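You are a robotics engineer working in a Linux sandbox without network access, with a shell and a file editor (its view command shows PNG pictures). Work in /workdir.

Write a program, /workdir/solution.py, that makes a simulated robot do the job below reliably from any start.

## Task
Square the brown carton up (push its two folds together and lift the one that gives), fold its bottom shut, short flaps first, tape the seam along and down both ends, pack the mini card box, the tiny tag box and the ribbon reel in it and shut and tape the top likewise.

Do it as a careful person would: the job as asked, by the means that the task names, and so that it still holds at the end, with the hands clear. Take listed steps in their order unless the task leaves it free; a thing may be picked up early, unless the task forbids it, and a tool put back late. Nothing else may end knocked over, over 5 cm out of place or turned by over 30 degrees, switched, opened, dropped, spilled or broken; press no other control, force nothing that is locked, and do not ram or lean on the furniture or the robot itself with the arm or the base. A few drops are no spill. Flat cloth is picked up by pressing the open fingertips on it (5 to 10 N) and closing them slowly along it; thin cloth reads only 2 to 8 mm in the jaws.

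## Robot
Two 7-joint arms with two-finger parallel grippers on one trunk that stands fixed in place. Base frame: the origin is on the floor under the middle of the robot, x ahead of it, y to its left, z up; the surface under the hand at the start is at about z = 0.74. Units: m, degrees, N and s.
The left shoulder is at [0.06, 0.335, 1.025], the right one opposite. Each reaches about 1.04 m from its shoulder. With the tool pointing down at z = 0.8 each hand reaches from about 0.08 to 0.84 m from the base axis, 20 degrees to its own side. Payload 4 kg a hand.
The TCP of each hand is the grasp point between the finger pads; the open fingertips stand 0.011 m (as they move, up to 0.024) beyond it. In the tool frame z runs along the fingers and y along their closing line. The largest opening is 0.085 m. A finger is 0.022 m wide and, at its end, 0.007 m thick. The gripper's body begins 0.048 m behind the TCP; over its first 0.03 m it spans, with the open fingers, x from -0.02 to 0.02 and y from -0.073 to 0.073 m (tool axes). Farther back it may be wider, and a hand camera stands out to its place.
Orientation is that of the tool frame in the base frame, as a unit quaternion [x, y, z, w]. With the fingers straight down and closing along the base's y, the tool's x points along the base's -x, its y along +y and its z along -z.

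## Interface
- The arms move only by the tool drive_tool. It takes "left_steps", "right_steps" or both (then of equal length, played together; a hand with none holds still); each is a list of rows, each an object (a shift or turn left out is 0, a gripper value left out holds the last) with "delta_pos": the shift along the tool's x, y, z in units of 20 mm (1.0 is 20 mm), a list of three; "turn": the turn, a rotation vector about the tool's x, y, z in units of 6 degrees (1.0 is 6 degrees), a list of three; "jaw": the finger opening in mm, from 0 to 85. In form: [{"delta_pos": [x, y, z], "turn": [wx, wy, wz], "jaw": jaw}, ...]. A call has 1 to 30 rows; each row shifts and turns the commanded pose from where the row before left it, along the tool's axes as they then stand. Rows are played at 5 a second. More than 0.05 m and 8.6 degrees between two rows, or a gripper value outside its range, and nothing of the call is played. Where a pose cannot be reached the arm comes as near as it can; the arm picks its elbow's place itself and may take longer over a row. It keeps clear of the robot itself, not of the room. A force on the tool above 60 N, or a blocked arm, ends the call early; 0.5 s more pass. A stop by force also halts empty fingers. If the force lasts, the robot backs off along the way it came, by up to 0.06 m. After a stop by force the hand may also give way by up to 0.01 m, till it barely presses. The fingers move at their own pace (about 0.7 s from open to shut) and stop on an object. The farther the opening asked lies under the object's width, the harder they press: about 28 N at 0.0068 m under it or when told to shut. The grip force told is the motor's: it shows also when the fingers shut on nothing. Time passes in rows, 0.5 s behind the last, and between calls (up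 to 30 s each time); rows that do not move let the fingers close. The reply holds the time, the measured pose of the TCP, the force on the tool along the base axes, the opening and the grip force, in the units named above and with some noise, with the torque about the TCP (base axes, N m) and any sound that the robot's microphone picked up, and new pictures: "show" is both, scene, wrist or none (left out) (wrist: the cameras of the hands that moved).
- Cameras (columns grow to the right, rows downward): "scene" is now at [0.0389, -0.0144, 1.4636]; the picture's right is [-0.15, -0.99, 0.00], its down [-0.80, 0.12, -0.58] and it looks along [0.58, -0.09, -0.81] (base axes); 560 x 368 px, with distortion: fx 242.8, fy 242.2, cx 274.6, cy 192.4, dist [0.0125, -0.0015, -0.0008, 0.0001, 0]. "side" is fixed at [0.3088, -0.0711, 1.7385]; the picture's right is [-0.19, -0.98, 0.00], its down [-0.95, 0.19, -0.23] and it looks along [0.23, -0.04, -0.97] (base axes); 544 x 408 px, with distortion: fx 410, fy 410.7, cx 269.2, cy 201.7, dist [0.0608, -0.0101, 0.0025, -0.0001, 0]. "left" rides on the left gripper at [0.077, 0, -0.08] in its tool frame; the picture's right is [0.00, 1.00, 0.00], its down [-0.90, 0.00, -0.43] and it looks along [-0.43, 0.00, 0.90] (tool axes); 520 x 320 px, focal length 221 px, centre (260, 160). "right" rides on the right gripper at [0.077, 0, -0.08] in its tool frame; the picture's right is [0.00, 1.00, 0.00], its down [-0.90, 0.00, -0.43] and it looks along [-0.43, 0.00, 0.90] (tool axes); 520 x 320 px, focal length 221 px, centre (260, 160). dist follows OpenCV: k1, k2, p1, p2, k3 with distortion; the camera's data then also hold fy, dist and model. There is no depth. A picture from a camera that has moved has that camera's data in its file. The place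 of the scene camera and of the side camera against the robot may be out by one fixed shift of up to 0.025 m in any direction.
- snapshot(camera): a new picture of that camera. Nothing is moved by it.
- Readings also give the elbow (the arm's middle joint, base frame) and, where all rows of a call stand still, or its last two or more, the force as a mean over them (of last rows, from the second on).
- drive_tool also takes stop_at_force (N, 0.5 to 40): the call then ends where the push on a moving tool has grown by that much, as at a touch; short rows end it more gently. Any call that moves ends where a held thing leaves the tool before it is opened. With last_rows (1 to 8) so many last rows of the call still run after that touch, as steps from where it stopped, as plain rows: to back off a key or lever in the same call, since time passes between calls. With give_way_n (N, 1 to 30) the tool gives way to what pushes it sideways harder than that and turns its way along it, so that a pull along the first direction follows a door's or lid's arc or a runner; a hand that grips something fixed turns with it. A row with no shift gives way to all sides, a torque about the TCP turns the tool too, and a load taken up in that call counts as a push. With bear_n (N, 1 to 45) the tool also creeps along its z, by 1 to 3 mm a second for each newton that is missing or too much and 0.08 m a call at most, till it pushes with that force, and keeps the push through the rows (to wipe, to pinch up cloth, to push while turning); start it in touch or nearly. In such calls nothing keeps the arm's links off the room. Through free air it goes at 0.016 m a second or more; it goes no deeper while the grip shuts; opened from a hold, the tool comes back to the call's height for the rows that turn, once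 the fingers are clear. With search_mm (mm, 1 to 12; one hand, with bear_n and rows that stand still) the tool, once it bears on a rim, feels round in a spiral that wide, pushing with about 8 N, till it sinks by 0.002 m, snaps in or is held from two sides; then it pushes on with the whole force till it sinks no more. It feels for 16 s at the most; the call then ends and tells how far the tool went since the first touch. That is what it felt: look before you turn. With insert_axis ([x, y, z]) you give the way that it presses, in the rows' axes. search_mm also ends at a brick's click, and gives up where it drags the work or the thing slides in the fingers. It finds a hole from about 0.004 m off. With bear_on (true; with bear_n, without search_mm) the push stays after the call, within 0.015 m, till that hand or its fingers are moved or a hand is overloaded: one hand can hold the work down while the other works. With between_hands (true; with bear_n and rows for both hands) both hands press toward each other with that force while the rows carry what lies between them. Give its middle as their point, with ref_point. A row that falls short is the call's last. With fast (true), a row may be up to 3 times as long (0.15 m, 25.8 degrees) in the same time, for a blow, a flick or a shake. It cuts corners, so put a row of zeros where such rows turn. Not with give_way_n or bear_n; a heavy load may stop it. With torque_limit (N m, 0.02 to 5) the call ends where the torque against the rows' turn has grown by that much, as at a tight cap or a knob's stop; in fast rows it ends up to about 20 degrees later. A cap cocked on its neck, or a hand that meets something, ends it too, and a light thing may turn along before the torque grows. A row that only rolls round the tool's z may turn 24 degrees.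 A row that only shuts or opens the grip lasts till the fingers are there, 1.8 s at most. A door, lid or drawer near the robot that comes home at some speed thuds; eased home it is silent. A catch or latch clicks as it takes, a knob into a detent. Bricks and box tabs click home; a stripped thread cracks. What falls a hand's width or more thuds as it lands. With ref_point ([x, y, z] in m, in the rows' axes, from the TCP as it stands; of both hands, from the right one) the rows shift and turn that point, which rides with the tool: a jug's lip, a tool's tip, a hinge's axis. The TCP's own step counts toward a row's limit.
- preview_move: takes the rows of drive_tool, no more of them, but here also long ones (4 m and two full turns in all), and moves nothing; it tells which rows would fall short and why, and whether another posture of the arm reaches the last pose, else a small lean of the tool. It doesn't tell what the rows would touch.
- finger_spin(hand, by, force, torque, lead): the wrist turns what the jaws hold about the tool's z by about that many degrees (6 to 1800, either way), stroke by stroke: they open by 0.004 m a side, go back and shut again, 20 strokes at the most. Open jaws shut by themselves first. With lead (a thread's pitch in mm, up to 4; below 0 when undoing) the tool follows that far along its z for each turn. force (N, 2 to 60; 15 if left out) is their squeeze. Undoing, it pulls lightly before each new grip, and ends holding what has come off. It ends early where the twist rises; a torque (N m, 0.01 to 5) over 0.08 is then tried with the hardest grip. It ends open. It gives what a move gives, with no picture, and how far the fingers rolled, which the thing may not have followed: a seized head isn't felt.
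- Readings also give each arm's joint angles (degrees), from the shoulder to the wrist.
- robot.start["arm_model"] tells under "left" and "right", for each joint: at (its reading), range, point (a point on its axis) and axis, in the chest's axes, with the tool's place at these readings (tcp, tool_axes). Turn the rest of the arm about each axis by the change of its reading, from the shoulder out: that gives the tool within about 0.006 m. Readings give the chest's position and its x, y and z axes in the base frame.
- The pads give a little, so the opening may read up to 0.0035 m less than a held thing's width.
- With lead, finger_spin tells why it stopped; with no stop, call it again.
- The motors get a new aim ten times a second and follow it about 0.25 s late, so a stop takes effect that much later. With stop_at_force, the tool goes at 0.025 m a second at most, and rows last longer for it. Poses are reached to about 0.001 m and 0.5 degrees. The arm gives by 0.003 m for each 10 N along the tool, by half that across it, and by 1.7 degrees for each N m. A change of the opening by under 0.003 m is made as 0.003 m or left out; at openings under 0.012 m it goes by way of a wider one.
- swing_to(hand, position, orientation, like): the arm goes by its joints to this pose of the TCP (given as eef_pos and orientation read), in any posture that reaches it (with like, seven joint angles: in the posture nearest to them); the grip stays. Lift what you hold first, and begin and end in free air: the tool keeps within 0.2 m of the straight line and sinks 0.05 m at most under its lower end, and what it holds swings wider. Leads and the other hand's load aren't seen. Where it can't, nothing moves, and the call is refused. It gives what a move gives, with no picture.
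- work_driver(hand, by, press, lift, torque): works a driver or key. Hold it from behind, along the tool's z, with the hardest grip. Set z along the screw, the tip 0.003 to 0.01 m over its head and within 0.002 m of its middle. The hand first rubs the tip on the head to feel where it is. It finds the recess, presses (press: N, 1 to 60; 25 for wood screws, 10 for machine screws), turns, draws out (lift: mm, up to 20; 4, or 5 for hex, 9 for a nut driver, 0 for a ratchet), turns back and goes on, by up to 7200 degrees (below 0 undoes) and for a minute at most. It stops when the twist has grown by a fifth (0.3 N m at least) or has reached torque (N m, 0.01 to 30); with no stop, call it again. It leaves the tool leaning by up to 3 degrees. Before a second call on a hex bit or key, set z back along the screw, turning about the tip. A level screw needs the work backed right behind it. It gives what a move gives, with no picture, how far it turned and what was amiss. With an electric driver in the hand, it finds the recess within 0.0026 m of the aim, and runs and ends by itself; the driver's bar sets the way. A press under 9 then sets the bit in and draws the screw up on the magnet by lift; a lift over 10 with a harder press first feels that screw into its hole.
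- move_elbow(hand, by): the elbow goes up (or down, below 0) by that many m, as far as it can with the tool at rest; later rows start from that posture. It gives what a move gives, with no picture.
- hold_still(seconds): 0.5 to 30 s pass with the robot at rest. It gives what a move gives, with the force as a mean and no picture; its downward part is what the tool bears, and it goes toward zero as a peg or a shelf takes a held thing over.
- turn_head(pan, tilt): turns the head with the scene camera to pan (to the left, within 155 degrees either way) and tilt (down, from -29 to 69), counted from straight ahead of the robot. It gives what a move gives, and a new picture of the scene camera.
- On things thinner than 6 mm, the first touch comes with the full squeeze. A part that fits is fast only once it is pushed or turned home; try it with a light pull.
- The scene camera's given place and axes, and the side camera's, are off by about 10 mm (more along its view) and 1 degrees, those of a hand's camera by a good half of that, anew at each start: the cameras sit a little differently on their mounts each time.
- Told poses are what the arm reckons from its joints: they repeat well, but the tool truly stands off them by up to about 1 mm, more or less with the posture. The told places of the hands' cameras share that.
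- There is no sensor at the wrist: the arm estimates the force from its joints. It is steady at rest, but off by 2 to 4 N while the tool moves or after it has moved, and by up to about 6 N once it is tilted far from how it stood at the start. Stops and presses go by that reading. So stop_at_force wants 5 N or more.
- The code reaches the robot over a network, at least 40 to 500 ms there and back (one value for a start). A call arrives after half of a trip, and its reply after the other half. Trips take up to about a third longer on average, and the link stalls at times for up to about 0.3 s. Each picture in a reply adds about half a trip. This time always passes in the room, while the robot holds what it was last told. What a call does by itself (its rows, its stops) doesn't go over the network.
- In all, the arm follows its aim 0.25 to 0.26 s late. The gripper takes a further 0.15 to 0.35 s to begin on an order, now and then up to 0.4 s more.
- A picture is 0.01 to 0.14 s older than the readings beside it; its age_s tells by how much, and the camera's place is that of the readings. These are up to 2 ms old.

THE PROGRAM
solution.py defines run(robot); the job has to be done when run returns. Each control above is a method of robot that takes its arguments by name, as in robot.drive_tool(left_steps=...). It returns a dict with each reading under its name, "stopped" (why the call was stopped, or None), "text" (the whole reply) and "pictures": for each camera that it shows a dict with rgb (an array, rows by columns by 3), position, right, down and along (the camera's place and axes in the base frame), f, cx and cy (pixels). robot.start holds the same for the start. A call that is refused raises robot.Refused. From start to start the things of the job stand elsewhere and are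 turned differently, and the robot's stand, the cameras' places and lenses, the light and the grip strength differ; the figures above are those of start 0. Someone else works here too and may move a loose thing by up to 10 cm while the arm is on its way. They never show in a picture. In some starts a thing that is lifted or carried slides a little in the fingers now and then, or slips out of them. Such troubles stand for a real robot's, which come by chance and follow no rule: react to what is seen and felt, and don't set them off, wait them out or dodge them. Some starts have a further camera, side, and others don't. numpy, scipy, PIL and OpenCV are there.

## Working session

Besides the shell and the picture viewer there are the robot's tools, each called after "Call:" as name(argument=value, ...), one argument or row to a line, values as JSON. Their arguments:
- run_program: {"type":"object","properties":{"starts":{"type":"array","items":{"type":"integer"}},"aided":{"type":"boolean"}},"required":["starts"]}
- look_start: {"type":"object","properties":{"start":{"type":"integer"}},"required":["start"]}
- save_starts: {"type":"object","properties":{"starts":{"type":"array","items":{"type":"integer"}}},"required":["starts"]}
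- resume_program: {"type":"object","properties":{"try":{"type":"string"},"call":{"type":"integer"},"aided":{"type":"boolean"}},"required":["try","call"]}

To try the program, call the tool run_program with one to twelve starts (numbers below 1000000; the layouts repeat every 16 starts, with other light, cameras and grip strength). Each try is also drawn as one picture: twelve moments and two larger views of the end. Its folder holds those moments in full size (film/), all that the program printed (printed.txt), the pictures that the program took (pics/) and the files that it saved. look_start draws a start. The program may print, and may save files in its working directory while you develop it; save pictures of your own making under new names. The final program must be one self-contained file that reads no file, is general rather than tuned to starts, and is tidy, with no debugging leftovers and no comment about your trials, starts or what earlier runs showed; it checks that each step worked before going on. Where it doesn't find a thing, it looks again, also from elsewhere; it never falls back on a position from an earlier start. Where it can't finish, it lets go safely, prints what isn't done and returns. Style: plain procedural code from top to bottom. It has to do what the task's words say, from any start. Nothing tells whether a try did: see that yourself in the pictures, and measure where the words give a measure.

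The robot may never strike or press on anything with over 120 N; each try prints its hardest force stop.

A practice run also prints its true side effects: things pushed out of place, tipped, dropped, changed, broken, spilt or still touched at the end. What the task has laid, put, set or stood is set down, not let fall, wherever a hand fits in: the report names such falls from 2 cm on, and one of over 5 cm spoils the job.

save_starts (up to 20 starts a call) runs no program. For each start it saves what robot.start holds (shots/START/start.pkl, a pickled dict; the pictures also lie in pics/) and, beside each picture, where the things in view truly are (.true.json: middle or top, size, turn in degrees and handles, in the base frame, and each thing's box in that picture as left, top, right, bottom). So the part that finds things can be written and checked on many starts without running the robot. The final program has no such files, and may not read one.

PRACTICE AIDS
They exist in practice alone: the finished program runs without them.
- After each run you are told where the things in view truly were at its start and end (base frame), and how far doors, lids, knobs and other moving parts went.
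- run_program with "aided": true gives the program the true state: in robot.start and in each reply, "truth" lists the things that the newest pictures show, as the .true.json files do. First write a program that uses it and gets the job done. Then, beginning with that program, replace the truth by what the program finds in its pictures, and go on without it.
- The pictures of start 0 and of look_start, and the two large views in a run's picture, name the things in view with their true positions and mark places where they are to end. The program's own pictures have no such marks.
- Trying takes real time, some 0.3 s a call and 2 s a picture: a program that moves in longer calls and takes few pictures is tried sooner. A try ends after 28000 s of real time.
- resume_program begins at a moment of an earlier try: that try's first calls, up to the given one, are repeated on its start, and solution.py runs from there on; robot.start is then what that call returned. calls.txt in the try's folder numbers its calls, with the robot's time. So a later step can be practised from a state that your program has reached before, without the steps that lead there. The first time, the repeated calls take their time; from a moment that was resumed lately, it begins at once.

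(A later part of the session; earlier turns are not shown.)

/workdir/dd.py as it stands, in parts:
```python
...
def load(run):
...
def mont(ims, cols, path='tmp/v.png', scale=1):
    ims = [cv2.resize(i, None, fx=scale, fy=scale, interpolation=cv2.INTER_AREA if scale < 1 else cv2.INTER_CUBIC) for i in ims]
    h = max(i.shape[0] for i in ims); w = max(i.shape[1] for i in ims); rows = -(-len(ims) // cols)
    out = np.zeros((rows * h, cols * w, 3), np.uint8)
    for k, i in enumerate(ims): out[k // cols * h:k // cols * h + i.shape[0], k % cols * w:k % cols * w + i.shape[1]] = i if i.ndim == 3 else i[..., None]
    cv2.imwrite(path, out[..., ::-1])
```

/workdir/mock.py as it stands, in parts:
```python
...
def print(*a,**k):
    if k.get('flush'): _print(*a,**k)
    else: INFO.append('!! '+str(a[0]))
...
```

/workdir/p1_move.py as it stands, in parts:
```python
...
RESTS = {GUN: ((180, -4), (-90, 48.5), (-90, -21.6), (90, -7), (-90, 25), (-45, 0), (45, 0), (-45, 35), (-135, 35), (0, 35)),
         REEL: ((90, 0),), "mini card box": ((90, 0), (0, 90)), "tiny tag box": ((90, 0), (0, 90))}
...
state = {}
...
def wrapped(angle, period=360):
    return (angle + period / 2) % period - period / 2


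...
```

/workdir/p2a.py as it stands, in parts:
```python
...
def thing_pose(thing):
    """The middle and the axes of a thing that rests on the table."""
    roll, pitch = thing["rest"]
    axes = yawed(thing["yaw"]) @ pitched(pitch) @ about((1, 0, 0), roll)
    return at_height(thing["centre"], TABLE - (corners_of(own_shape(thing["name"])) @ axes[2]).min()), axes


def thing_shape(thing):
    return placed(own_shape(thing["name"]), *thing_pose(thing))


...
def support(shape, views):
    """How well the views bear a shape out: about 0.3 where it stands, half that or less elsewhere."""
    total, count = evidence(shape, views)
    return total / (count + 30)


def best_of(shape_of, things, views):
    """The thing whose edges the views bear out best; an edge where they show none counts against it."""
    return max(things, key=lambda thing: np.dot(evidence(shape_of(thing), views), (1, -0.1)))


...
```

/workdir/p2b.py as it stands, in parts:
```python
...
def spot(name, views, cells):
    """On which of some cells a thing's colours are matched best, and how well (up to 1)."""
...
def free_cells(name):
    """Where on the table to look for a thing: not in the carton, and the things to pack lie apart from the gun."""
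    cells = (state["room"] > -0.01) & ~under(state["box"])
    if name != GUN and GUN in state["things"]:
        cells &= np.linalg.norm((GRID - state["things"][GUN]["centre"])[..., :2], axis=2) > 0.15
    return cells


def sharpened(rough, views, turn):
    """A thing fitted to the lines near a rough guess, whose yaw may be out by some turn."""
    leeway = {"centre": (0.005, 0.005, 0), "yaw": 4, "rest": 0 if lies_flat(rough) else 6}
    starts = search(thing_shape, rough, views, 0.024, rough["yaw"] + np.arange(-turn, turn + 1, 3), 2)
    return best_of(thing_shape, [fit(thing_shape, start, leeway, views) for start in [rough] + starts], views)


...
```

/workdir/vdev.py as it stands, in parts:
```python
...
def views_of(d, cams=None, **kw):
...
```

```bash
cd /workdir; cat p1_move.py
```

```text
"""Squares a flat carton up, tapes its bottom, packs three things in it and tapes its top.

Units are m, degrees and N, in the robot's base frame. A pose is (position, rotation matrix) and
may carry a finger opening in mm as a third member. A way is a list of poses.
"""
import functools
import itertools

import cv2
import numpy as np
from scipy.spatial.transform import Rotation

TABLE = 0.74
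CARTON, GUN, REEL = "brown carton", "tape gun", "ribbon reel"
LENGTH, WIDTH, HEIGHT, FLAP, CARD, SLOT = 0.19, 0.135, 0.091, 0.068, 0.0035, 0.003
ITEMS = {"mini card box": (0.09, 0.055, 0.032), "tiny tag box": (0.075, 0.05, 0.028), REEL: (0.052, 0.052, 0.026)}

# The gun's axes: along the handle to the nose, toward the roll, and out of its upper side.
GUN_GRIP = np.array([-0.053, -0.017, -0.002])
GUN_ROLL = np.array([0.0353, 0.01, 0.0])
GUN_ROLLER = np.array([0.1415, -0.0505, 0.0])
GUN_BLADE = np.array([0.1305, -0.0245, 0.0])
GUN_DISCS = ((-0.14, -0.017, 0.016), (-0.10, -0.017, 0.02), (-0.06, -0.017, 0.02), (0.037, 0.0075, 0.058),
             (0.10, -0.03, 0.025), (0.14, -0.05, 0.016))  # x, y and radius; together they cover it
HANDLE_WIDTH, HANDLE_THICKNESS, ROLLER_RADIUS = 0.022, 0.034, 0.012
GUN_SLANT = 34  # by so much the nose hangs down in the fingers
FAR_TAB, NEAR_TAB = 0.058, 0.054  # how far the roller goes down the ends; at the near one the gun gives way some more

# How a thing may rest or lean after a fall: rolled about its length, and with its front end down, by so many degrees.
RESTS = {GUN: ((180, -4), (-90, 48.5), (-90, -21.6), (90, -7), (-90, 25), (-45, 0), (45, 0), (-45, 35), (-135, 35), (0, 35)),
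         REEL: ((90, 0),), "mini card box": ((90, 0), (0, 90)), "tiny tag box": ((90, 0), (0, 90))}

ATTEMPTS = 7
HANDS = ("left", "right")
UP = np.array([0.0, 0.0, 1.0])
DOWN = np.diag([-1.0, 1.0, -1.0])
SWING_HEIGHT = 1.09
GRASP_LEAN = 14
ELBOW = {"left": -15, "right": -65}  # joint 3, as it suits the work
LOWEST_ELBOW = 104  # joint 2, beyond which the elbow comes near the table

DIRECTIONS = 12  # of the lines that are told apart in a picture
CELL = 0.004
GRID = np.dstack(np.meshgrid(np.arange(0.12, 0.92, CELL), np.arange(-1.0, 0.5, CELL), TABLE, indexing="ij"))
# The lowest and highest brightness, red over green and green over blue, as logarithms against the table's wood.
COLOURS = {"card": ((-0.6, -0.02, -0.04), (-0.13, 0.17, 0.2)),
           "white": ((-0.35, -0.3, -0.6), (9, 0.0, -0.12)),
           "teal": ((-9, -9, -0.7), (9, -0.3, 0.1)),
           "crimson": ((-9, 0.08, -9), (9, 9, -0.24)),
           "red": ((-9, 0.3, -0.3), (9, 9, 0.1)),
           "orange": ((-9, 0.08, 0.05), (9, 0.45, 9)),
           "yellow": ((-0.8, -0.15, 0.15), (9, 0.11, 9))}

state = {}


class Trouble(Exception):
    """A move or a look went wrong; the step may be tried again."""


# ---------------------------------------------------------------- geometry

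def vec(*numbers):
    return np.array(numbers, float)


def at_height(point, z):
    return vec(point[0], point[1], z)


def unit(v):
    return v / np.linalg.norm(v)


def about(axis, angle):
    return Rotation.from_rotvec(unit(np.asarray(axis, float)) * np.radians(angle)).as_matrix()


def yawed(angle):
    return about(UP, angle)


def pitched(angle):
    return about((0, 1, 0), angle)


def heading(angle):
    return vec(cos(angle), sin(angle), 0)


def sin(angle):
    return np.sin(np.radians(angle))


def cos(angle):
    return np.cos(np.radians(angle))


def wrapped(angle, period=360):
    return (angle + period / 2) % period - period / 2


def angle_between(first, second):
    return np.degrees(Rotation.from_matrix(first.T @ second).magnitude())


def same_place(a, b, shift, turn, period=360):
    return np.linalg.norm(a["centre"] - b["centre"]) < shift and abs(wrapped(a["yaw"] - b["yaw"], period)) < turn


def between(a, b, share):
    turn = Rotation.from_matrix(a[1].T @ b[1]).as_rotvec()
    return (a[0] + (b[0] - a[0]) * share, a[1] @ Rotation.from_rotvec(turn * share).as_matrix(), *b[2:])


def rows_needed(a, b, step, turn):
    return max(1, int(np.ceil(max(np.linalg.norm(b[0] - a[0]) / step, angle_between(a[1], b[1]) / turn) - 1e-6)))


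def in_steps(way, step, turn):
    """The poses along a way behind its first, no farther apart than a step and a turn."""
    counts = [rows_needed(a, b, step, turn) for a, b in zip(way, way[1:])]
    return [between(a, b, (i + 1) / count) for a, b, count in zip(way, way[1:], counts) for i in range(count)]


def shifted(pose, by):
    return (pose[0] + by, *pose[1:])


def hand_axes(camera_side, lean_side=None, lean=0):
    """Fingers down, the camera toward camera_side, then the wrist leaning toward lean_side."""
    upright = np.column_stack([camera_side, np.cross(-UP, camera_side), -UP])
    return upright if lean_side is None else about(np.cross(UP, lean_side), lean) @ upright


def tip_length(gap):
    """How far the fingertips stand beyond the TCP at an opening in mm."""
    return 0.011 + 0.0533 * (np.sqrt(1 - ((gap / 2000 - 0.005) / 0.057) ** 2) - 0.753)


def touching(point, normal, axes, gap=0):
    """The pose in which the fingertips' foremost edge lies at a point of a face."""
    edge = -np.clip(axes[:, :2].T @ normal / 0.15, -1, 1) * (0.010, gap / 2000 + 0.006)
    return point - axes[:, :2] @ edge - axes[:, 2] * (tip_length(gap) - 0.001), axes, gap


# ---------------------------------------------------------------- the arms' model

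def load_arms(start):
    chest = vec(*start["chest position"])
    state["arms"] = {}
    for hand, arm in start["arm_model"].items():
        limits = np.array(arm["range"], float)
        state["arms"][hand] = {
            "at": vec(*arm["at"]), "low": limits[:, 0], "high": limits[:, 1],
            "axes": [unit(vec(*axis)) for axis in arm["axis"]], "points": np.array(arm["point"]) + chest,
            "tcp": arm["tcp"] + chest, "tool": Rotation.from_matrix(np.array(arm["tool_axes"]).T).as_matrix()}


def shoulder(hand):
    return state["arms"][hand]["points"][1]


def forward(hand, joints):
    """The tool's position and axes, and each joint's point and axis."""
    arm = state["arms"][hand]
    turns = Rotation.from_rotvec(arm["axes"] * np.radians(joints - arm["at"])[:, None]).as_matrix()
    rotation, offset, points, axes = np.eye(3), np.zeros(3), [], []
    for axis, point, turn in zip(arm["axes"], arm["points"], turns):
        points.append(rotation @ point + offset)
        axes.append(rotation @ axis)
        offset = offset + rotation @ (point - turn @ point)
        rotation = rotation @ turn
    return rotation @ arm["tcp"] + offset, rotation @ arm["tool"], np.array(points), np.array(axes)


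def inverse(hand, pose, joints, easing=0):
    """The joint angles nearest to the given ones that reach a pose, or None.

    The first rounds, so many as easing tells, also draw the joints from their limits and set the elbow.
    """
    arm = state["arms"][hand]
    middle, half = (arm["low"] + arm["high"]) / 2, (arm["high"] - arm["low"]) / 2
    for count in range(easing + 10):
        tcp, tool, points, axes = forward(hand, joints)
        error = np.r_[pose[0] - tcp, 0.3 * Rotation.from_matrix(pose[1] @ tool.T).as_rotvec()]
        jacobian = np.vstack([np.cross(axes, tcp - points).T, 0.3 * axes.T])
        solver = jacobian.T @ np.linalg.inv(jacobian @ jacobian.T + 1e-4 * np.eye(6))
        change = solver @ error
        if count < easing:
            comfort = -30 * ((joints - middle) / half) ** 7 / half
            comfort[2] -= 0.01 * (joints[2] - ELBOW[hand])
            change += (np.eye(7) - solver @ jacobian) @ comfort
        elif np.linalg.norm(error) < 5e-4:
            break
        change *= 0.4 / max(0.4, np.abs(change).max())
        joints = np.clip(joints + np.degrees(change), arm["low"], arm["high"])
    return joints if np.linalg.norm(error) < 0.002 else None


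def follow(hand, joints, way):
    """The least leeway of any joint along a way (-1: it can't be followed) and the last posture.

    A joint that has to whirl round, as near a straight wrist, counts as having little.
    """
    arm, margin = state["arms"][hand], 90
    for pose in in_steps(way, 0.04, 10):
        before, joints = joints, inverse(hand, pose, joints)
        if joints is None or joints[1] > LOWEST_ELBOW:
            return -1, None
        margin = min(margin, (joints - arm["low"]).min(), (arm["high"] - joints).min(), 300 / (1 + np.abs(joints - before).max()))
    return margin, joints


def merit(hand, joints, approach, way):
    """How well a posture suits an approach and the way behind it; below 0 it doesn't do."""
    margin, joints = follow(hand, joints, approach)
    if margin >= 0:
        margin = min(margin, follow(hand, joints, way)[0])
    if margin < 8:
        return margin
    return min(margin, 16) + 8 * (joints[5] > 0) + np.clip(12 - 0.4 * abs(joints[2] - ELBOW[hand]), 0, 8)


def postures(hand, pose):
    """The distinct elbow-up postures that reach a pose."""
    found = []
    for wrist, roll in itertools.product(((10, 70), (-90, 60), (90, 60), (100, -60), (-100, -60)), (-110, 0, 110)):
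        joints = inverse(hand, pose, vec(0 if hand == "left" else -20, 45, ELBOW[hand], 90, *wrist, roll), 24)
        if (joints is not None and joints[1] > -25 and abs(joints[2] - ELBOW[hand]) < 60
                and all(np.abs(joints - other).max() > 40 for other in found)):
            found.append(joints)
    return found


# ---------------------------------------------------------------- moving

def note(reply):
    state["readings"].update(reply)
    state["sounds"] += "".join(line for line in reply["text"].splitlines() if line.startswith("heard"))
    return reply


def reading(hand, name):
    return np.array(state["readings"][f"{hand}_{name}"], float)


def measured(hand):
    return reading(hand, "eef_pos"), Rotation.from_quat(reading(hand, "orientation")).as_matrix()


def aimed(hand):
    return state["aim"][hand]


def gap(hand):
    return 1000 * float(reading(hand, "finger_gap"))


def check_loads():
    for hand, (name, width) in list(state["loads"].items()):
        if gap(hand) < width - 2:
            del state["loads"][hand]
            raise Trouble(f"the {name} has slipped out of the fingers")


def wait(seconds):
    while seconds > 0:
        note(state["robot"].hold_still(seconds=max(0.5, min(30, seconds))))
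        seconds -= 30
    check_loads()


def heard(sound):
    return sound in state["sounds"]


def row(a, b):
    step = {"delta_pos": (a[1].T @ (b[0] - a[0]) / 0.02).tolist(),
            "turn": (np.degrees(Rotation.from_matrix(a[1].T @ b[1]).as_rotvec()) / 6).tolist()}
    if len(b) > 2:
        step["jaw"] = float(b[2])
    return step


def go(ways, step=0.04, turn=8.0, feel=None, loosely=False):
    """Plays each hand's way, pose for pose together.

    With feel (N) it ends at a touch, and loosely it ends where an arm falls short; it then returns True.
    """
    options, state["sounds"] = {"stop_at_force": feel} if feel else {}, ""
    while all(ways.values()):
        legs = {hand: list(zip([aimed(hand)] + way, way)) for hand, way in ways.items()}
        counts = np.max([[rows_needed(a, b, step, turn) for a, b in leg] for leg in legs.values()], axis=0)
        ways = {hand: [between(a, b, (i + 1) / n) for (a, b), n in zip(leg, counts) for i in range(n)]
                for hand, leg in legs.items()}
        played = min(30, int(counts.sum()))
        rows = {f"{hand}_steps": [row(a, b) for a, b in zip([aimed(hand)] + way, way[:played])]
                for hand, way in ways.items()}
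        idle = {hand: (aimed(hand), measured(hand)) for hand in HANDS if hand not in ways}
        stopped = note(state["robot"].drive_tool(**rows, **options))["stopped"] or ""
        short = [hand for hand, way in ways.items() if fell_short(hand, way[played - 1])]
        state["aim"].update({hand: measured(hand) if stopped or short else way[played - 1][:2] for hand, way in ways.items()})
        state["aim"].update({hand: stood for hand, (_, stood) in idle.items() if stopped})
        check_loads()
        if "left the tool" in stopped:  # Nothing has, but the stop has also ended the other hand's push.
            ways.update({hand: [aim] * int(counts.sum()) for hand, (aim, _) in idle.items()})
            played = int(stopped.split("row ")[1].split()[0].strip(":,")) - 1
        elif (stopped and feel) or (short and loosely and not stopped):
            return True
        elif stopped or short:
            raise Trouble(stopped or f"the {short[0]} arm fell short")
        ways = {hand: way[played:] for hand, way in ways.items()}
    return False


def fell_short(hand, pose):
    position, axes = measured(hand)
    return np.linalg.norm(position - pose[0]) > 0.025 or angle_between(axes, pose[1]) > 7


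def move(hand, *way, **options):
    return go({hand: list(way)}, **options)


def move_both(pose_of, stations, **options):
    """Moves both hands through pose_of(hand, *station) for each station."""
    return go({hand: [pose_of(hand, *station) for station in stations] for hand in HANDS}, **options)


def set_jaws(hand, opening):
    move(hand, (*aimed(hand), opening))


def settle(hand):
    """In free air: makes up for what the hand stands off its aim, as it does after a stop."""
    goal, (position, axes) = aimed(hand), measured(hand)
    if np.linalg.norm(position - goal[0]) > 0.0015 or angle_between(axes, goal[1]) > 0.7:
        state["aim"][hand] = position, axes
        move(hand, goal)


def wrench(hand):
    return np.r_[reading(hand, "force"), reading(hand, "ft_torque")]


def push_at(hand, point, normal, unloaded):
    """How hard the hand, or what it holds, bears on a face at a point."""
    noise = np.repeat((1.2, 0.12), 3)
    pattern = np.r_[normal, np.cross(point - measured(hand)[0], normal)] / noise
    return pattern @ ((wrench(hand) - unloaded) / noise) / (pattern @ pattern)


def raised(hand, pose, height=SWING_HEIGHT):
    """A pose above all that stands on the table, drawn toward the shoulder where the reach asks for it."""
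    position = at_height(pose[0], max(pose[0][2], height))
    wrist = position - 0.31 * pose[1][:, 2] - shoulder(hand)
    span = np.hypot(*wrist[:2])
    room = np.sqrt(max(0.645 ** 2 - wrist[2] ** 2, 0.06))
    return (position + at_height(wrist, 0) * (np.clip(span, 0.24, room) / span - 1), *pose[1:])


def direct_way(hand, pose, height):
    return [raised(hand, aimed(hand), height), raised(hand, pose, height), pose]


def best_posture(hand, way, height=SWING_HEIGHT):
    """The merit of the posture that suits a way best, and that posture (None: the arm goes on as it stands)."""
    joints, arrive = reading(hand, "joint angles"), raised(hand, way[0])
    direct = merit(hand, joints, [aimed(hand), *direct_way(hand, way[0], height)], way)
    options = [(direct + 3 * (direct >= 0), direct, None)]
    if direct < 28:
        for posture in postures(hand, arrive):
            worth = merit(hand, posture, [arrive, way[0]], way)
            options.append((worth - 0.002 * np.abs(posture - joints).sum() * (worth > 2), worth, posture))
    return max(options, key=lambda option: option[0])[1:]


def reach(hand, way, height=SWING_HEIGHT):
    """Brings the hand from above to the way's first pose, in a posture from which it can follow the rest."""
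    worth, posture = best_posture(hand, way, height)
    if worth < 0:
        raise Trouble(f"the {hand} arm can't reach its work")
    if posture is None:
        move(hand, *direct_way(hand, way[0], height))
    else:
        if aimed(hand)[0][2] < SWING_HEIGHT - 0.01:
            move(hand, raised(hand, aimed(hand)), loosely=True)
        swing(hand, raised(hand, way[0]), posture)
        move(hand, way[0])
    settle(hand)


def first_in_reach(hand, options):
    """Of some options (cost, way, ...), the cheapest whose way the arm can follow, or None."""
    return next((option for option in sorted(options, key=lambda option: option[0]) if best_posture(hand, option[1])[0] > 4), None)


def swing(hand, pose, posture):
    """Changes the arm's posture on the way to a pose; the wrist is flipped in stages that keep the hand high."""
    joints = reading(hand, "joint angles")
    flips = abs(posture[4] - joints[4]) > 90
    stages = [joints + (posture - joints) * share for share in (0.33, 0.67) if flips]
    for stage in stages:
        while forward(hand, stage)[0][2] < SWING_HEIGHT - 0.02:
            stage[1] -= 2
    for like, goal in zip(stages + [posture], [forward(hand, stage) for stage in stages] + [pose]):
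        reply = note(state["robot"].swing_to(hand=hand, position=goal[0].tolist(), like=like.tolist(),
                                             orientation=Rotation.from_matrix(goal[1]).as_quat().tolist()))
        state["aim"][hand] = measured(hand) if reply["stopped"] else goal[:2]
        check_loads()
        if reply["stopped"]:
            raise Trouble(reply["stopped"])


def park(hand):
    """Takes the hand to its own side, out of the scene camera's view of the table."""
    if hand == "left":
        reach(hand, [(vec(0.36, 0.30, SWING_HEIGHT), yawed(135) @ DOWN)])
    else:
        reach(hand, [(vec(0.36, -0.60, SWING_HEIGHT), yawed(180) @ DOWN)])


def viewpoint(hand, target, distance, turn=0):
    """A pose that points at a target from above; the camera faces away from the shoulder, then turns."""
    outward = at_height(target - shoulder(hand), 0)
    lean = np.clip(130 * (np.linalg.norm(outward) - 0.40), -15, 32)
    axes = hand_axes(yawed(turn) @ unit(outward), -unit(outward), lean)
    return target - distance * axes[:, 2], axes, 85
```

```bash
cd /workdir; cat dd.py; cat vdev.py | head -60; cat devlog.py; grep -nE "^>>|nowhere" runs/056_start430/log.txt | tail -30 | cut -c1-220
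```

```text
import pickle, glob, numpy as np, cv2
def load(run):
    f = open(f'runs/{run}/dump.pkl', 'rb'); D = pickle.load(f)
    if isinstance(D, dict):
        D = [D]
        try:
            while True: D.append(pickle.load(f))
        except EOFError: pass
    for d in D:
        for p in d['pics'].values():
            p['rgb'] = cv2.imdecode(np.frombuffer(p['png'], np.uint8), 1)
    return D
RUNS = [r.split('/')[1] for r in sorted(glob.glob('runs/*/dump.pkl'))]
def mont(ims, cols, path='tmp/v.png', scale=1):
    ims = [cv2.resize(i, None, fx=scale, fy=scale, interpolation=cv2.INTER_AREA if scale < 1 else cv2.INTER_CUBIC) for i in ims]
    h = max(i.shape[0] for i in ims); w = max(i.shape[1] for i in ims); rows = -(-len(ims) // cols)
    out = np.zeros((rows * h, cols * w, 3), np.uint8)
    for k, i in enumerate(ims): out[k // cols * h:k // cols * h + i.shape[0], k % cols * w:k % cols * w + i.shape[1]] = i if i.ndim == 3 else i[..., None]
    cv2.imwrite(path, out[..., ::-1])
# offline harness for the vision code
import sys, pickle, json, time
import numpy as np
np.set_printoptions(precision=4, suppress=True, linewidth=200)
from dd import load, RUNS, mont
for f in ('p1_move.py','p2a.py','p2b.py','p3_job.py','devarm.py'): exec(compile(open(f).read(),f,'exec'))
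state.update(things={},loads={},box={'centre':vec(0,0,0),'yaw':0})
load_arms(ARM0)
def reset(): state['mounts']={c:np.zeros(6) for c in ('left','right','scene','side')}
reset()
_post={}
def views_of(d, cams=None, **kw):
    r={}
    for h,(p,R,g) in d['hands'].items():
        q=d.get('joints',{}).get(h)
        if q is None:
            k=(h,tuple(p.round(2)),tuple(R.round(1).ravel()))
            if k not in _post:
                f=postures(h,(p,R)); _post[k]=max(f,key=lambda q:q[5]>0) if f else vec(*ARM0['arm_model'][h]['at'])
            q=_post[k]
        r.update({h+'_eef_pos':p,h+'_orientation':Rotation.from_matrix(R).as_quat(),h+'_finger_gap':g/1000,h+'_joint angles':q})
    state['readings']=r
    return [prepared(c,p,**kw) for c,p in d['pics'].items() if cams is None or c in cams]
def overlay(view, shapes, scale=2, crop=None, mask=True, mounts=None):
    im=view['rgb'].copy()
    if mask: im[~view['open']]=(im[~view['open']]*.6+(0,0,90)).astype(np.uint8)
    im=cv2.resize(im,None,fx=scale,fy=scale,interpolation=cv2.INTER_CUBIC); allp=[]
    for shape,col in zip(shapes,((0,255,0),(255,0,255),(0,255,255))):
        p=edge_pixels(view,corners_of(shape),*visible_edges(shape,view,4),mounts)[0]; allp.append(p)
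        for x,y in (p+.5)*scale-.5:
            if abs(x)<5e3 and abs(y)<5e3: cv2.circle(im,(int(x*4),int(y*4)),3,col,-1,cv2.LINE_AA,2)
    if crop=='auto':
        p=np.vstack(allp); lo=(p.min(0)-12).clip(0); hi=p.max(0)+12; crop=(*lo,*hi)
    if crop is not None: l,t,r,b=[int(c*scale) for c in crop]; im=im[t:b,l:r]
    return im
def tthing(d,n): t=d['truth'][n]; return {'centre':at_height(t['centre'],0),'yaw':t['yaw']}
def tflat(d):
    c=tthing(d,'brown carton'); return {'stand':'lying','centre':c['centre']+.0675*heading(c['yaw']),'yaw':c['yaw'],'angle':2.0}
def tflaps(d,b):
    key='bottom flap' if b['stand']=='inverted' else 'top flap'; F=[t for n,t in d['truth'].items() if key in n]
    out=[]
    for a,r in((0,.095),(180,.095),(-90,.0675),(90,.0675)):
        p=b['centre']+r*heading(b['yaw']+a); t=min(F,key=lambda t:np.linalg.norm((t['pivot']-p)[:2]))
        out.append(t['now'])
    return np.array(out)
def start_of(r): return r[4:]
MOUNTS=pickle.load(open('tmp/mounts.pkl','rb'))
def use(r): state['mounts']={**state['mounts'],**MOUNTS[r[4:]]}
def clean(b): return {k:b[k] for k in('stand','centre','yaw','angle','flaps') if k in b}
def shot(s):
    st=pickle.load(open(f'shots/{s}/start.pkl','rb')); T={}
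    for c in ('left','right','side','scene'):
        try: T.update({t['name']:t for t in json.load(open(f'shots/{s}/pics/000_{c}.true.json'))['things']})
        except FileNotFoundError: pass
    return {'tag':'start','pics':st['pictures'],'truth':T,'joints':{h:vec(*st[h+'_joint angles']) for h in HANDS},
      'hands':{h:(vec(*st[h+'_eef_pos']),Rotation.from_quat(st[h+'_orientation']).as_matrix(),85.3) for h in HANDS}}
SHOTS=list(range(16))+list(range(200,220))
SURVEYS=['030_start0','030_start10','030_start12']+['038_start%d'%s for s in(101,102,103,104,105,110,115)]+['043_start106']
def survey_dump(s): return shot(s) if isinstance(s,int) else [d for d in load(s) if d['tag']=='survey'][0]
try: SV=pickle.load(open('tmp/surveys.pkl','rb'))


# ================= dev: logging
import sys, pickle, time, traceback
np.set_printoptions(precision=4, suppress=True, linewidth=200)
_log = open('log.txt', 'w'); TRUTH = {}; DUMP = []
_print = print
def print(*a):
    if not str(a[0]).startswith(('>>', ' #')): _print(*a); a = ('>> !!! #%d' % state.get('calls', 0), *a)
    _log.write(' '.join(str(x) for x in a) + '\n'); _log.flush()
def _where():
    f = sys._getframe(2); names = []
    while f:
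        if f.f_code.co_name in globals() and f.f_code.co_name not in ('go', 'move', 'move_both', 'run', '_run', 'shut_and_tape', 'note', 'persist', 'approach', 'square_carton', 'pack_things', 'fold_flaps', 'tape_seam', 'square'): names.append('%s:%d' % (f.f_code.co_name, f.f_lineno))
        f = f.f_back
    return '.'.join(n.split(':')[0] for n in names[:0:-1]) + '.' + (names[0] if names else '')
_note = note
def note(reply):
    for t in reply.get('truth') or []: TRUTH[t['name']] = t
    state['calls'] = state.get('calls', 0) + 1
    return _note(reply)
_go = go
def go(ways, **kw):
    try: return _go(ways, **kw)
    finally:
        r = state['readings']
        for h, w in ways.items():
            p, R = measured(h)
            print(' #%d t%.0f' % (state['calls'], r['time']), _where(), h[0], p.round(3), 'e', ((p - w[-1][0]) * 1000).round().astype(int), '%.1f' % angle_between(R, w[-1][1]), 'F', reading(h, 'force').round().astype(int), 'T', reading(h, 'ft_torque').round(1), 'g%.1f' % gap(h), 'q', reading(h, 'joint angles').round().astype(int))
        if r['stopped']: print('>> STOPPED', r['stopped'])
        for l in r['text'].split('\n'):
            if 'short' in l or 'sound' in l or 'heard' in l: print(' # TEXT', l[:300])
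_swing = swing
def swing(hand, pose, posture):
    _swing(hand, pose, posture); print(' #%d swing' % state['calls'], _where(), hand, posture.round(), reading(hand, 'joint angles').round())
def dump(tag, pics, **extra):
    with open('dump.pkl', 'ab') as f:
        pickle.dump({'tag': tag, 'call': state['calls'], 'pics': {c: {**{k: v for k, v in p.items() if k != 'rgb'}, 'png': cv2.imencode('.png', np.asarray(p['rgb']))[1].tobytes()} for c, p in pics.items()},
        'truth': dict(TRUTH), 'hands': {h: (*measured(h), gap(h)) for h in HANDS}, 'joints': {h: reading(h, 'joint angles') for h in HANDS}, 'where': _where(), **extra}, f)
PICS = {}
def snapshot(camera):
    r = state['robot'].snapshot(camera=camera); state['calls'] += 1
    for t in r.get('truth') or []: TRUTH[t['name']] = t; SEEN.append(t)
    PICS[camera] = r['pictures'][camera]; return PICS[camera]
SEEN = []
def flush(tag, **extra):
    dump(tag, dict(PICS), **extra); PICS.clear()
def save_state(): pickle.dump({k: v for k, v in state.items() if k not in ('robot', 'readings')}, open('state_%d.pkl' % state['calls'], 'wb'))
def true_box(box):
    c = dict(TRUTH['brown carton']); i = TRUTH['brown carton inside']
    if box.get('stand', 'lying') == 'lying' and abs(i['top'][2] - .811) < .002:
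        c.update(yaw=i['yaw'], centre=vec(*i['top']) + .04 * heading(i['yaw'] + 90) - .069 * UP)
    X = heading(c['yaw']); Y = np.cross(UP, X)
    d = vec(*TRUTH['brown carton inside']['top']) - c['centre']
    roll = wrapped(np.degrees(np.arctan2(d @ UP, d @ Y) - np.arctan2(0.069, -0.04)))
    for t in SEEN[-60:]:
        if t['name'][13:] in ('left wall', 'right wall'): state['th'] = t['now']
        if t['name'][13:] == 'back wall': state['th'] = 180 - t['now']
    th = state.get('th', 2)
    centre = c['centre'] + yawed(c['yaw']) @ about((1, 0, 0), roll) @ vec(0.0675 * cos(th), 0, 0.00175 + 0.0675 * sin(th))
    stand = 'lying' if abs(roll) < 45 else 'inverted' if -135 < roll < 0 else 'upright' if 0 < roll < 135 else 'back'
    yaw = c['yaw'] if stand == 'lying' else box['yaw'] + wrapped(c['yaw'] - box['yaw'], 180)
    return {**box, 'stand': stand, 'centre': at_height(centre, 0), 'yaw': yaw, 'angle': 180 - th if stand == 'upright' else th, 'z': centre[2], 'roll': roll}
def true_flaps():
    return ' '.join('%s=%.0f' % (''.join(w[0] for w in n.split()[2:4]), t['now']) for n, t in sorted(TRUTH.items()) if 'flap' in n and abs(t['now']) > 1.5)
def true_thing(n):
    t = TRUTH[n]; return {'centre': at_height(t['centre'], 0), 'yaw': t['yaw']}
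def true_held():
    from scipy.optimize import least_squares
    g = TRUTH['red tape gun']; p, R = measured('right')
    c = vec(*g['centre']); hd = vec(*g['handles'][0]); R0 = R @ (yawed(180) @ DOWN).T
    def res(x):
        G = R0 @ Rotation.from_rotvec(x).as_matrix()
        return np.r_[(G @ vec(-0.0928, -0.017, 0) - (hd - c)) / 0.0005, (np.degrees(np.arccos(G[2, 2])) - g['tilt']) / 0.4, x[0] / 0.03, x[2] / 0.03,
            wrapped(np.degrees(np.arctan2(G[1, 0], G[0, 0])) - g['yaw']) / 0.4 * np.hypot(G[0, 0], G[1, 0])]
    s = least_squares(res, np.zeros(3)); G = R0 @ Rotation.from_rotvec(s.x).as_matrix()
    return {'droop': np.degrees(s.x[1]), 'tcp': G.T @ (p - c) - GUN_ROLLER, 'tool': G.T @ R, 'rot': np.degrees(s.x), 'roller': c + G @ GUN_ROLLER}
def things_line():
    return ' | '.join('%s %s y%.0f t%.0f' % (n.split()[1], TRUTH[n]['centre'], TRUTH[n]['yaw'], TRUTH[n].get('tilt', 0)) for n in (*ITEMS, 'red tape gun') if n in TRUTH)
def mm(v): return (np.asarray(v)[:2] * 1000).round().astype(int)
def safe(f):
    try: return f()
    except Exception as e: return '?' if TRUTH else ''
SUP = []
_support = support
def support(*a): SUP.append(_support(*a)); return SUP[-1]
_views_round = views_round
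def views_round(c):
    global snapshot
    real = snapshot
    def shoot(cam): p = real(cam); flush('calib'); return p
    snapshot = shoot
    try: return _views_round(c)
    finally: snapshot = real
_calibrate = calibrate
def calibrate(rough, scenes, views, of):
    flat = _calibrate(rough, scenes, views, of); flush('survey')
    print('>> calib m%.2f' % rough['match'], flat['centre'][:2].round(3), 'y%.1f' % flat['yaw'], 'sup', np.array([_support(carton_shape(flat), [v]) for v in scenes + views]).round(2), 'pads', np.array([_support(pads_shape(0), of[h]) for h in HANDS]).round(2),
          safe(lambda: ('e', mm(flat['centre'] - true_box(flat)['centre']))))
    return flat
_find_box = find_box
def find_box(expected):
    n = len(SUP)
    try: b = _find_box(expected)
    except Trouble: flush('box', expect=expected, stay=False); print('>> box lost', np.round(SUP[n:], 2)); raise
    t = safe(lambda: true_box(b)); flush('box', expect=expected, found=b, true=t, stay=False)
    try: print('>> #%d t%.0f box' % (state['calls'], state['readings']['time']), b['stand'][:3], b['centre'][:2].round(3), 'y%.0f a%.0f' % (b['yaw'], b['angle']), np.round(b.get('flaps', ())).astype(int), 'TAPED' * bool(b['taped']), ''.join(n[0] for n in b['contents']), 's%.2f' % SUP[-1], '(s0 %.2f)' % SUP[n] if SUP[n] < .23 else '',
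          'd', mm(b['centre'] - expected['centre']), '%.0f' % (b['yaw'] - expected['yaw']), safe(lambda: '| e %s %.0f %.0f %s %s' % (mm(b['centre'] - t['centre']), b['yaw'] - t['yaw'], b['angle'] - t['angle'], t['stand'] if t['stand'] != b['stand'] else '', true_flaps())))
    except Exception as e: print('>> logfail', repr(e))
    return b
_glance = glance; _evidence = evidence
def glance(box, *hands):
    global evidence
    E = []
    def evidence(*a): E.append(_evidence(*a)); return E[-1]
    b = None
    try: b = _glance(box, *hands); return b
    finally:
        evidence = _evidence; flush('glance', expect=box, found=b)
        try: print('>> glance', _where().split('.')[0], 'here %.0f/%d there %.0f/%d' % (*E[1], *E[0]), 'MOVED' if b is None else 'd %s %.1f' % (mm(b['centre'] - box['centre']), b['yaw'] - box['yaw']), safe(lambda: 'e %s' % mm(b['centre'] - true_box(b)['centre'])))
        except Exception as e: print('>> logfail', repr(e))
_locate_thing = locate_thing
def locate_thing(name, views):
    t = _locate_thing(name, views); tn = 'red tape gun' if name == GUN else name
    if PICS: flush('gun' if name == GUN else 'item', name=name, found=t)
    try: print('>> #%d' % state['calls'], name, 's%.2f' % SUP[-1], t and 'm%.2f %s y%.0f r%s' % (t['match'], t['centre'][:2].round(3), t['yaw'], np.round(t['rest'])), safe(lambda: 'e %s %.0f' % (mm(t['centre'] - true_thing(tn)['centre']), wrapped(t['yaw'] - TRUTH[tn]['yaw'], 180) * (name != REEL))))
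    except Exception as e: print('>> logfail', repr(e))
    return t
_look_again = look_again
def look_again(thing, hand):
    try: _look_again(thing, hand)
    finally: flush('again', thing=thing); print('>> again s%.2f' % SUP[-1])
_gun_in_hand = gun_in_hand
def gun_in_hand():
    h = _gun_in_hand(); t = safe(true_held); flush('held', found=h, true=t); p, R = measured('right')
    try: print('>> #%d held s%.2f' % (state['calls'], SUP[-1]), h and '%s %.0f' % ((h['grip'] * 1000).round(), h['slant']), safe(lambda: 'e %s' % (1000 * (p - R @ h['tool'].T @ (h['grip'] - GUN_ROLLER) - t['roller'])).round()))
    except Exception as e: print('>> logfail', repr(e))
    return h
_push_at = push_at
def push_at(*a): f = _push_at(*a); print('>> press %.1f' % f); return f
_persist = persist
def persist(step, done, *details):
    print('>> == #%d t%.0f' % (state['calls'], state['readings']['time']), step.__name__, *details); save_state(); _persist(step, done, *details)
_run = run
def run(robot):
    for t in robot.start.get('truth') or []: TRUTH[t['name']] = t
    t0 = time.time()
    try: _run(robot)
    except Exception: print('ERROR', traceback.format_exc())
    print('>> END real %.0f s' % (time.time() - t0), safe(things_line), safe(true_flaps))
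469:>> #484 tiny tag box s0.32 None ?
471:>> #486 tiny tag box s0.35 None ?
473:>> #488 tiny tag box s0.33 None ?
475:>> #490 tiny tag box s0.25 None ?
477:>> #492 tiny tag box s0.26 None ?
479:>> #494 tiny tag box s0.25 None ?
481:>> #496 tiny tag box s0.25 None ?
482:>> !!! #496 pack: the tiny tag box is nowhere to be seen
487:>> #502 t1538 box upr [ 0.49  -0.213] y204 a93 [  1   0 -22 -27]  m s0.34  d [0 0] -0 | e [ 1 -3] -0 0  bb=90 bt=-26 fb=90 ft=-22 lb=90 rb=90
489:>> #504 tiny tag box s0.35 None ?
495:>> #511 tiny tag box s0.32 None ?
497:>> #513 tiny tag box s0.34 None ?
499:>> #515 tiny tag box s0.32 None ?
502:>> #518 tiny tag box s0.25 None ?
505:>> #521 tiny tag box s0.27 None ?
508:>> #524 tiny tag box s0.25 None ?
510:>> #526 tiny tag box s0.25 None ?
511:>> !!! #526 pack: the tiny tag box is nowhere to be seen
516:>> #532 t1611 box upr [ 0.489 -0.213] y204 a93 [  1   0 -22 -27]  m s0.33  d [0 0] 0 | e [ 1 -3] -0 -0  bb=90 bt=-26 fb=90 ft=-22 lb=90 rb=90
518:>> #534 tiny tag box s0.30 None ?
524:>> #541 tiny tag box s0.34 None ?
526:>> #543 tiny tag box s0.35 None ?
528:>> #545 tiny tag box s0.33 None ?
530:>> #547 tiny tag box s0.25 None ?
532:>> #549 tiny tag box s0.27 None ?
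534:>> #551 tiny tag box s0.25 None ?
537:>> #554 tiny tag box s0.25 None ?
538:>> !!! #554 pack: the tiny tag box is nowhere to be seen
539:>> !!! #554 Given up: pack failed 7 times. Not done: pack the three things, shut and tape its top.
544:>> END real 2552 s card [0.543, -0.193, 0.763] y115 t0 | tag [0.344, 0.06, 0.765] y-54 t90 | reel [0.451, 0.032, 0.753] y25 t0 | tape [0.511, -0.551, 0.769] y7 t0 bb=90 bt=-26 fb=90 ft=-22 lb=90 rb=90
```

```bash
cd /workdir; cat > e8.py <<'E'
from dd import *
ims=[]
for r in ('056_start430','056_start427'):
    D=load(r); I=[d for d in D if d['tag']=='item' and d.get('name')=='tiny tag box']
    print(r,[(d['call'],list(d['pics']),d['found'] is not None) for d in I][:8])
    L=[d for d in I if d['found'] is None]
    ims+= [L[0]['pics']['left']['rgb'], L[1]['pics'].get('scene',L[1]['pics']['left'])['rgb']]
mont(ims,2,scale=1.5)
E
python3 e8.py
```

```text
056_start430 [(351, ['left'], True), (371, ['left'], False), (376, ['scene', 'left'], False), (378, ['left'], False), (380, ['left'], False), (382, ['left'], False), (384, ['left'], False), (386, ['left'], False)]
056_start427 [(295, ['left'], True), (309, ['left'], False), (314, ['scene', 'left'], False), (316, ['left'], False), (318, ['left'], False), (320, ['left'], False), (322, ['left'], False), (324, ['left'], False)]
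```

View /workdir/tmp/v.png

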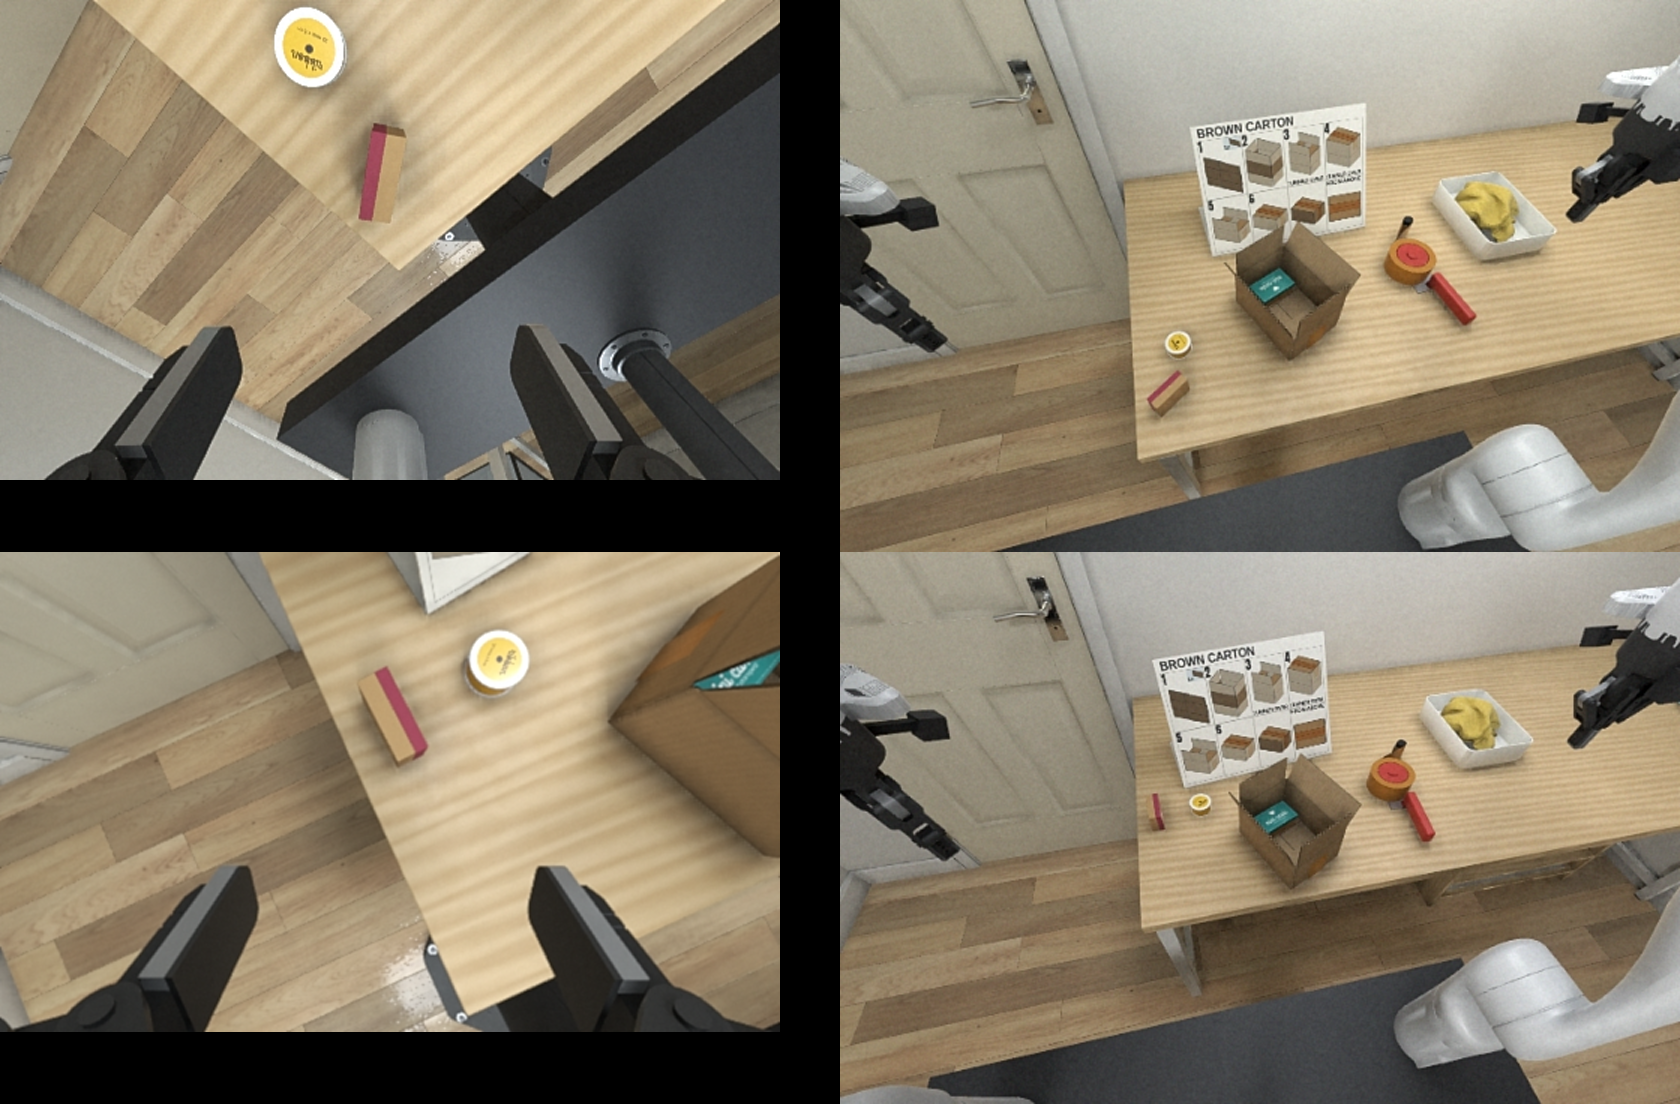

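```bash
cd /workdir; export OMP_NUM_THREADS=1 OPENBLAS_NUM_THREADS=1; cat devtest.py | head -70; sed -n 60,80p vdev.py; ls runs/056_start430 | head -40; cat mkt.sh
```

```text
# ================= dev: forced troubles with the tape attached, nudges
LAYOUTS = [[0.538, -0.52], [0.539, -0.456], [0.462, -0.389], [0.511, -0.479], [0.448, -0.507], [0.552, -0.499], [0.612, -0.534], [0.411, -0.478], [0.497, -0.329], [0.559, -0.508], [0.402, -0.506], [0.571, -0.515], [0.557, -0.462], [0.534, -0.513], [0.51, -0.546], [0.485, -0.491]]
FIRST = []
def layout():
    if not FIRST: FIRST.append(vec(*TRUTH['red tape gun']['centre']))
    return int(np.argmin(np.linalg.norm(np.array(LAYOUTS) - FIRST[0][:2], axis=1)))
#          bottom, item test, top
TESTS = {2: (1, 'push', 0), 13: (2, 'edge', 0), 14: (3, 'side', 0), 15: (4, 'push', 0), 4: (0, 'edge', 1), 8: (0, 'push', 2),
         9: (0, 'edge', 3), 11: (0, 'side', 4), 12: (0, 'push', 2), 7: (0, 'edge', 0)}
MARKS = {1: 'gun_pose(far, -0.005, -6)', 2: 'hold(0.03), beside', 3: 'gun_pose(off_wall + 0.007', 4: 'ROLLER_RADIUS), z, tilt)'}
_move = move; DONE = set()
def move(hand, *way, **kw):
    f = sys._getframe(1)
    if f.f_code.co_name == 'lay_tape':
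        stand = f.f_locals['box']['stand']; k = TESTS.get(layout(), (0, 0, 0))[0 if stand == 'inverted' else 2]
        if k and stand not in DONE and f.f_lineno == LINES[k]:
            DONE.add(stand); save_state(); raise Trouble('forced trouble %d' % k)
    return _move(hand, *way, **kw)
_grasp_for = grasp_for
def grasp_for(item, box):
    if item['name'] == REEL and TESTS.get(layout(), (0, 0))[1] == 'push' and 'push' not in DONE: DONE.add('push'); return None
    return _grasp_for(item, box)
_drag = drag
def drag(hand, thing, place, box):
    save_state(); print('>> #%d drag' % state['calls'], thing['name'], thing['centre'][:2].round(3), np.round(thing['rest']), '->', place[:2].round(3)); _drag(hand, thing, place, box)
_nudge = nudge
def nudge(item, box):
    save_state(); c = item['centre']; r = _nudge(item, box); print('>> #%d nudge' % state['calls'], item['name'], np.round(item['rest']), r, c[:2].round(3), '->', item['centre'][:2].round(3)); return r
def put_on_edge(name):
    item = find_thing(name); size = ITEMS[name]; box = state['box']
    def way(az):
        h = heading(az); R0 = hand_axes(h, -h, 58); R1 = hand_axes(h, h, 32); c = at_height(item['centre'], TABLE + size[2] / 2); up = 0.021 - size[2] / 2
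        p0 = c + up * UP; p1 = at_height(c, TABLE + size[1] / 2 + .003) + R1 @ R0.T @ (up * UP); o = min(85, 1000 * size[0] + 24)
        return [(p0 + .06 * UP, R0, o), (p0, R0, o), (p0 + .04 * UP, R0), (p1 + .03 * UP, R1), (p1, R1), (p1 + .08 * UP, R1, o)]
    ways = [way(item['yaw'] + t) for t in (range(0, 360, 30) if name == REEL else (90, 270))]
    best = first_in_reach('left', [(cramping(w, box) + lack(clearance(w[1][0] - .06 * w[1][1][:, 2], 0, .05, .05, loose_things(name)), 0) / 3, w) for w in ways])
    print('>> put on edge', name, best and round(best[0], 3))
    if not best or best[0] > .012: return
    w = best[1]; reach('left', w); grip('left', name, w[1], 1000 * size[0], 5); _move('left', *w[2:5], step=.008, turn=5); let_go('left', w[0][2]); _move('left', w[5], step=.01)
    snapshot('scene'); snapshot('left'); flush('drop'); print('>> on edge', things_line())
_pack = pack
def pack(box, name, end):
    test = TESTS.get(layout(), (0, 0))[1]
    if (test, name) in (('edge', REEL), ('side', 'tiny tag box')) and 'edge' not in DONE:
        DONE.add('edge'); put_on_edge(name)
    return _pack(box, name, end)
_survey = survey
def survey(*a): print('>> layout', layout()); _survey(*a)
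try: SV=pickle.load(open('tmp/surveys.pkl','rb'))
except FileNotFoundError: SV={}
def use(r):
    s=SV[r[4:]]; state.update(mounts=dict(s['mounts']),wood=s['wood'],room=s['room'],things=dict(s['things']))
calls.txt
dump.pkl
film
film.png
log.txt
pics
printed.txt
solution.py
state_110.pkl
state_122.pkl
state_173.pkl
state_206.pkl
state_28.pkl
state_280.pkl
state_303.pkl
state_323.pkl
state_349.pkl
state_90.pkl
#!/bin/bash
cd /workdir; ./mk.sh p1_move.py p2a.py p2b.py p3_job.py devlog.py devtest.py
python3 - <<'E'
s=open('solution.py').read(); L=s.split('\n')
M={1: 'gun_pose(far, -0.005, -6)', 2: 'hold(0.03), beside', 3: 'gun_pose(off_wall + 0.007', 4: 'ROLLER_RADIUS), z, tilt)'}
D={k:[i+1 for i,l in enumerate(L) if m in l][0] for k,m in M.items()}; print(D)
open('solution.py','w').write(s+'LINES = %r\n'%D)
E
```

```bash
cd /workdir; export OMP_NUM_THREADS=1 OPENBLAS_NUM_THREADS=1; cat > e9.py <<'E'
exec(open('vdev.py').read())
for r in ('056_start430','056_start427'):
    import glob
    f=sorted(glob.glob(f'runs/{r}/state_*.pkl'),key=lambda s:int(s.split('_')[-1][:-4]))[-1]
    S=pickle.load(open(f,'rb')); state.update(S)
    D=load(r); I=[d for d in D if d['tag']=='item' and d.get('name')=='tiny tag box' and d['found'] is None][:8]
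    for d in I:
        V=views_of(d); name='tiny tag box'; t=d['truth'][name]
        rough=spot(name,V,free_cells(name)); flat=sharpened(rough,V,15)
        o=[sharpened({**rough,'rest':rest},V,180) for rest in RESTS[name]]
        b=best_of(thing_shape,[flat]+o,V)
        print(d['call'],list(d['pics']),'m%.2f'%rough['match'],'flat s%.2f'%support(thing_shape(flat),V),'best s%.2f'%support(thing_shape(b),V),np.round(b['rest']),'e',((b['centre']-t['centre'])[:2]*1000).round(),'y',round(wrapped(b['yaw'])),round(t['yaw']),'lid',thing_pose(b)[1][:,2].round(2))
E
python3 e9.py
```

```text
371 ['left'] m0.22 flat s0.18 best s0.30 [92.  3.] e [-3.  6.] y 126 -54 lid [ 0.81  0.58 -0.03]
376 ['scene', 'left'] m0.16 flat s0.14 best s0.32 [91. -3.] e [ 3. -3.] y 126 -54 lid [ 0.81  0.59 -0.01]
378 ['left'] m0.22 flat s0.10 best s0.36 [91. -3.] e [ 4. -1.] y 124 -54 lid [ 0.82  0.57 -0.02]
380 ['left'] m0.21 flat s0.14 best s0.31 [88. -1.] e [ 3. -2.] y 126 -54 lid [0.81 0.58 0.04]
382 ['left'] m0.11 flat s0.06 best s0.08 [-3. 94.] e [ 144. -173.] y 29 -54 lid [ 0.85  0.53 -0.07]
384 ['left'] m0.10 flat s0.06 best s0.14 [92. -1.] e [100. -20.] y -39 -54 lid [-0.63 -0.78 -0.04]
386 ['left'] m0.11 flat s0.06 best s0.09 [93.  0.] e [262.  42.] y 0 -54 lid [ 0.   -1.   -0.05]
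388 ['left'] m0.11 flat s0.13 best s0.13 [0. 0.] e [ 272. -129.] y 27 -54 lid [0. 0. 1.]
309 ['left'] m0.19 flat s0.12 best s0.31 [99. -2.] e [0. 4.] y 3 -177 lid [ 0.05 -0.99 -0.16]
314 ['scene', 'left'] m0.16 flat s0.10 best s0.30 [89. -2.] e [ 0. -1.] y 3 -177 lid [ 0.05 -1.    0.02]
316 ['left'] m0.08 flat s0.00 best s0.00 [0. 0.] e [ -288. -1058.] y 0 -177 lid [0. 0. 1.]
318 ['left'] m0.23 flat s0.13 best s0.32 [91. -1.] e [ 0. -1.] y 3 -177 lid [ 0.06 -1.   -0.01]
320 ['left'] m0.11 flat s0.06 best s0.11 [91. -3.] e [-131. -207.] y 28 -177 lid [ 0.47 -0.88 -0.02]
322 ['left'] m0.19 flat s0.13 best s0.31 [90. -2.] e [0. 0.] y 3 -177 lid [ 0.05 -1.    0.  ]
324 ['left'] m0.20 flat s0.13 best s0.28 [92. -3.] e [-1. -2.] y 2 -177 lid [ 0.03 -1.   -0.03]
327 ['left'] m0.11 flat s0.07 best s0.20 [89. -0.] e [-224. -366.] y -57 -177 lid [-0.84 -0.54  0.01]
```

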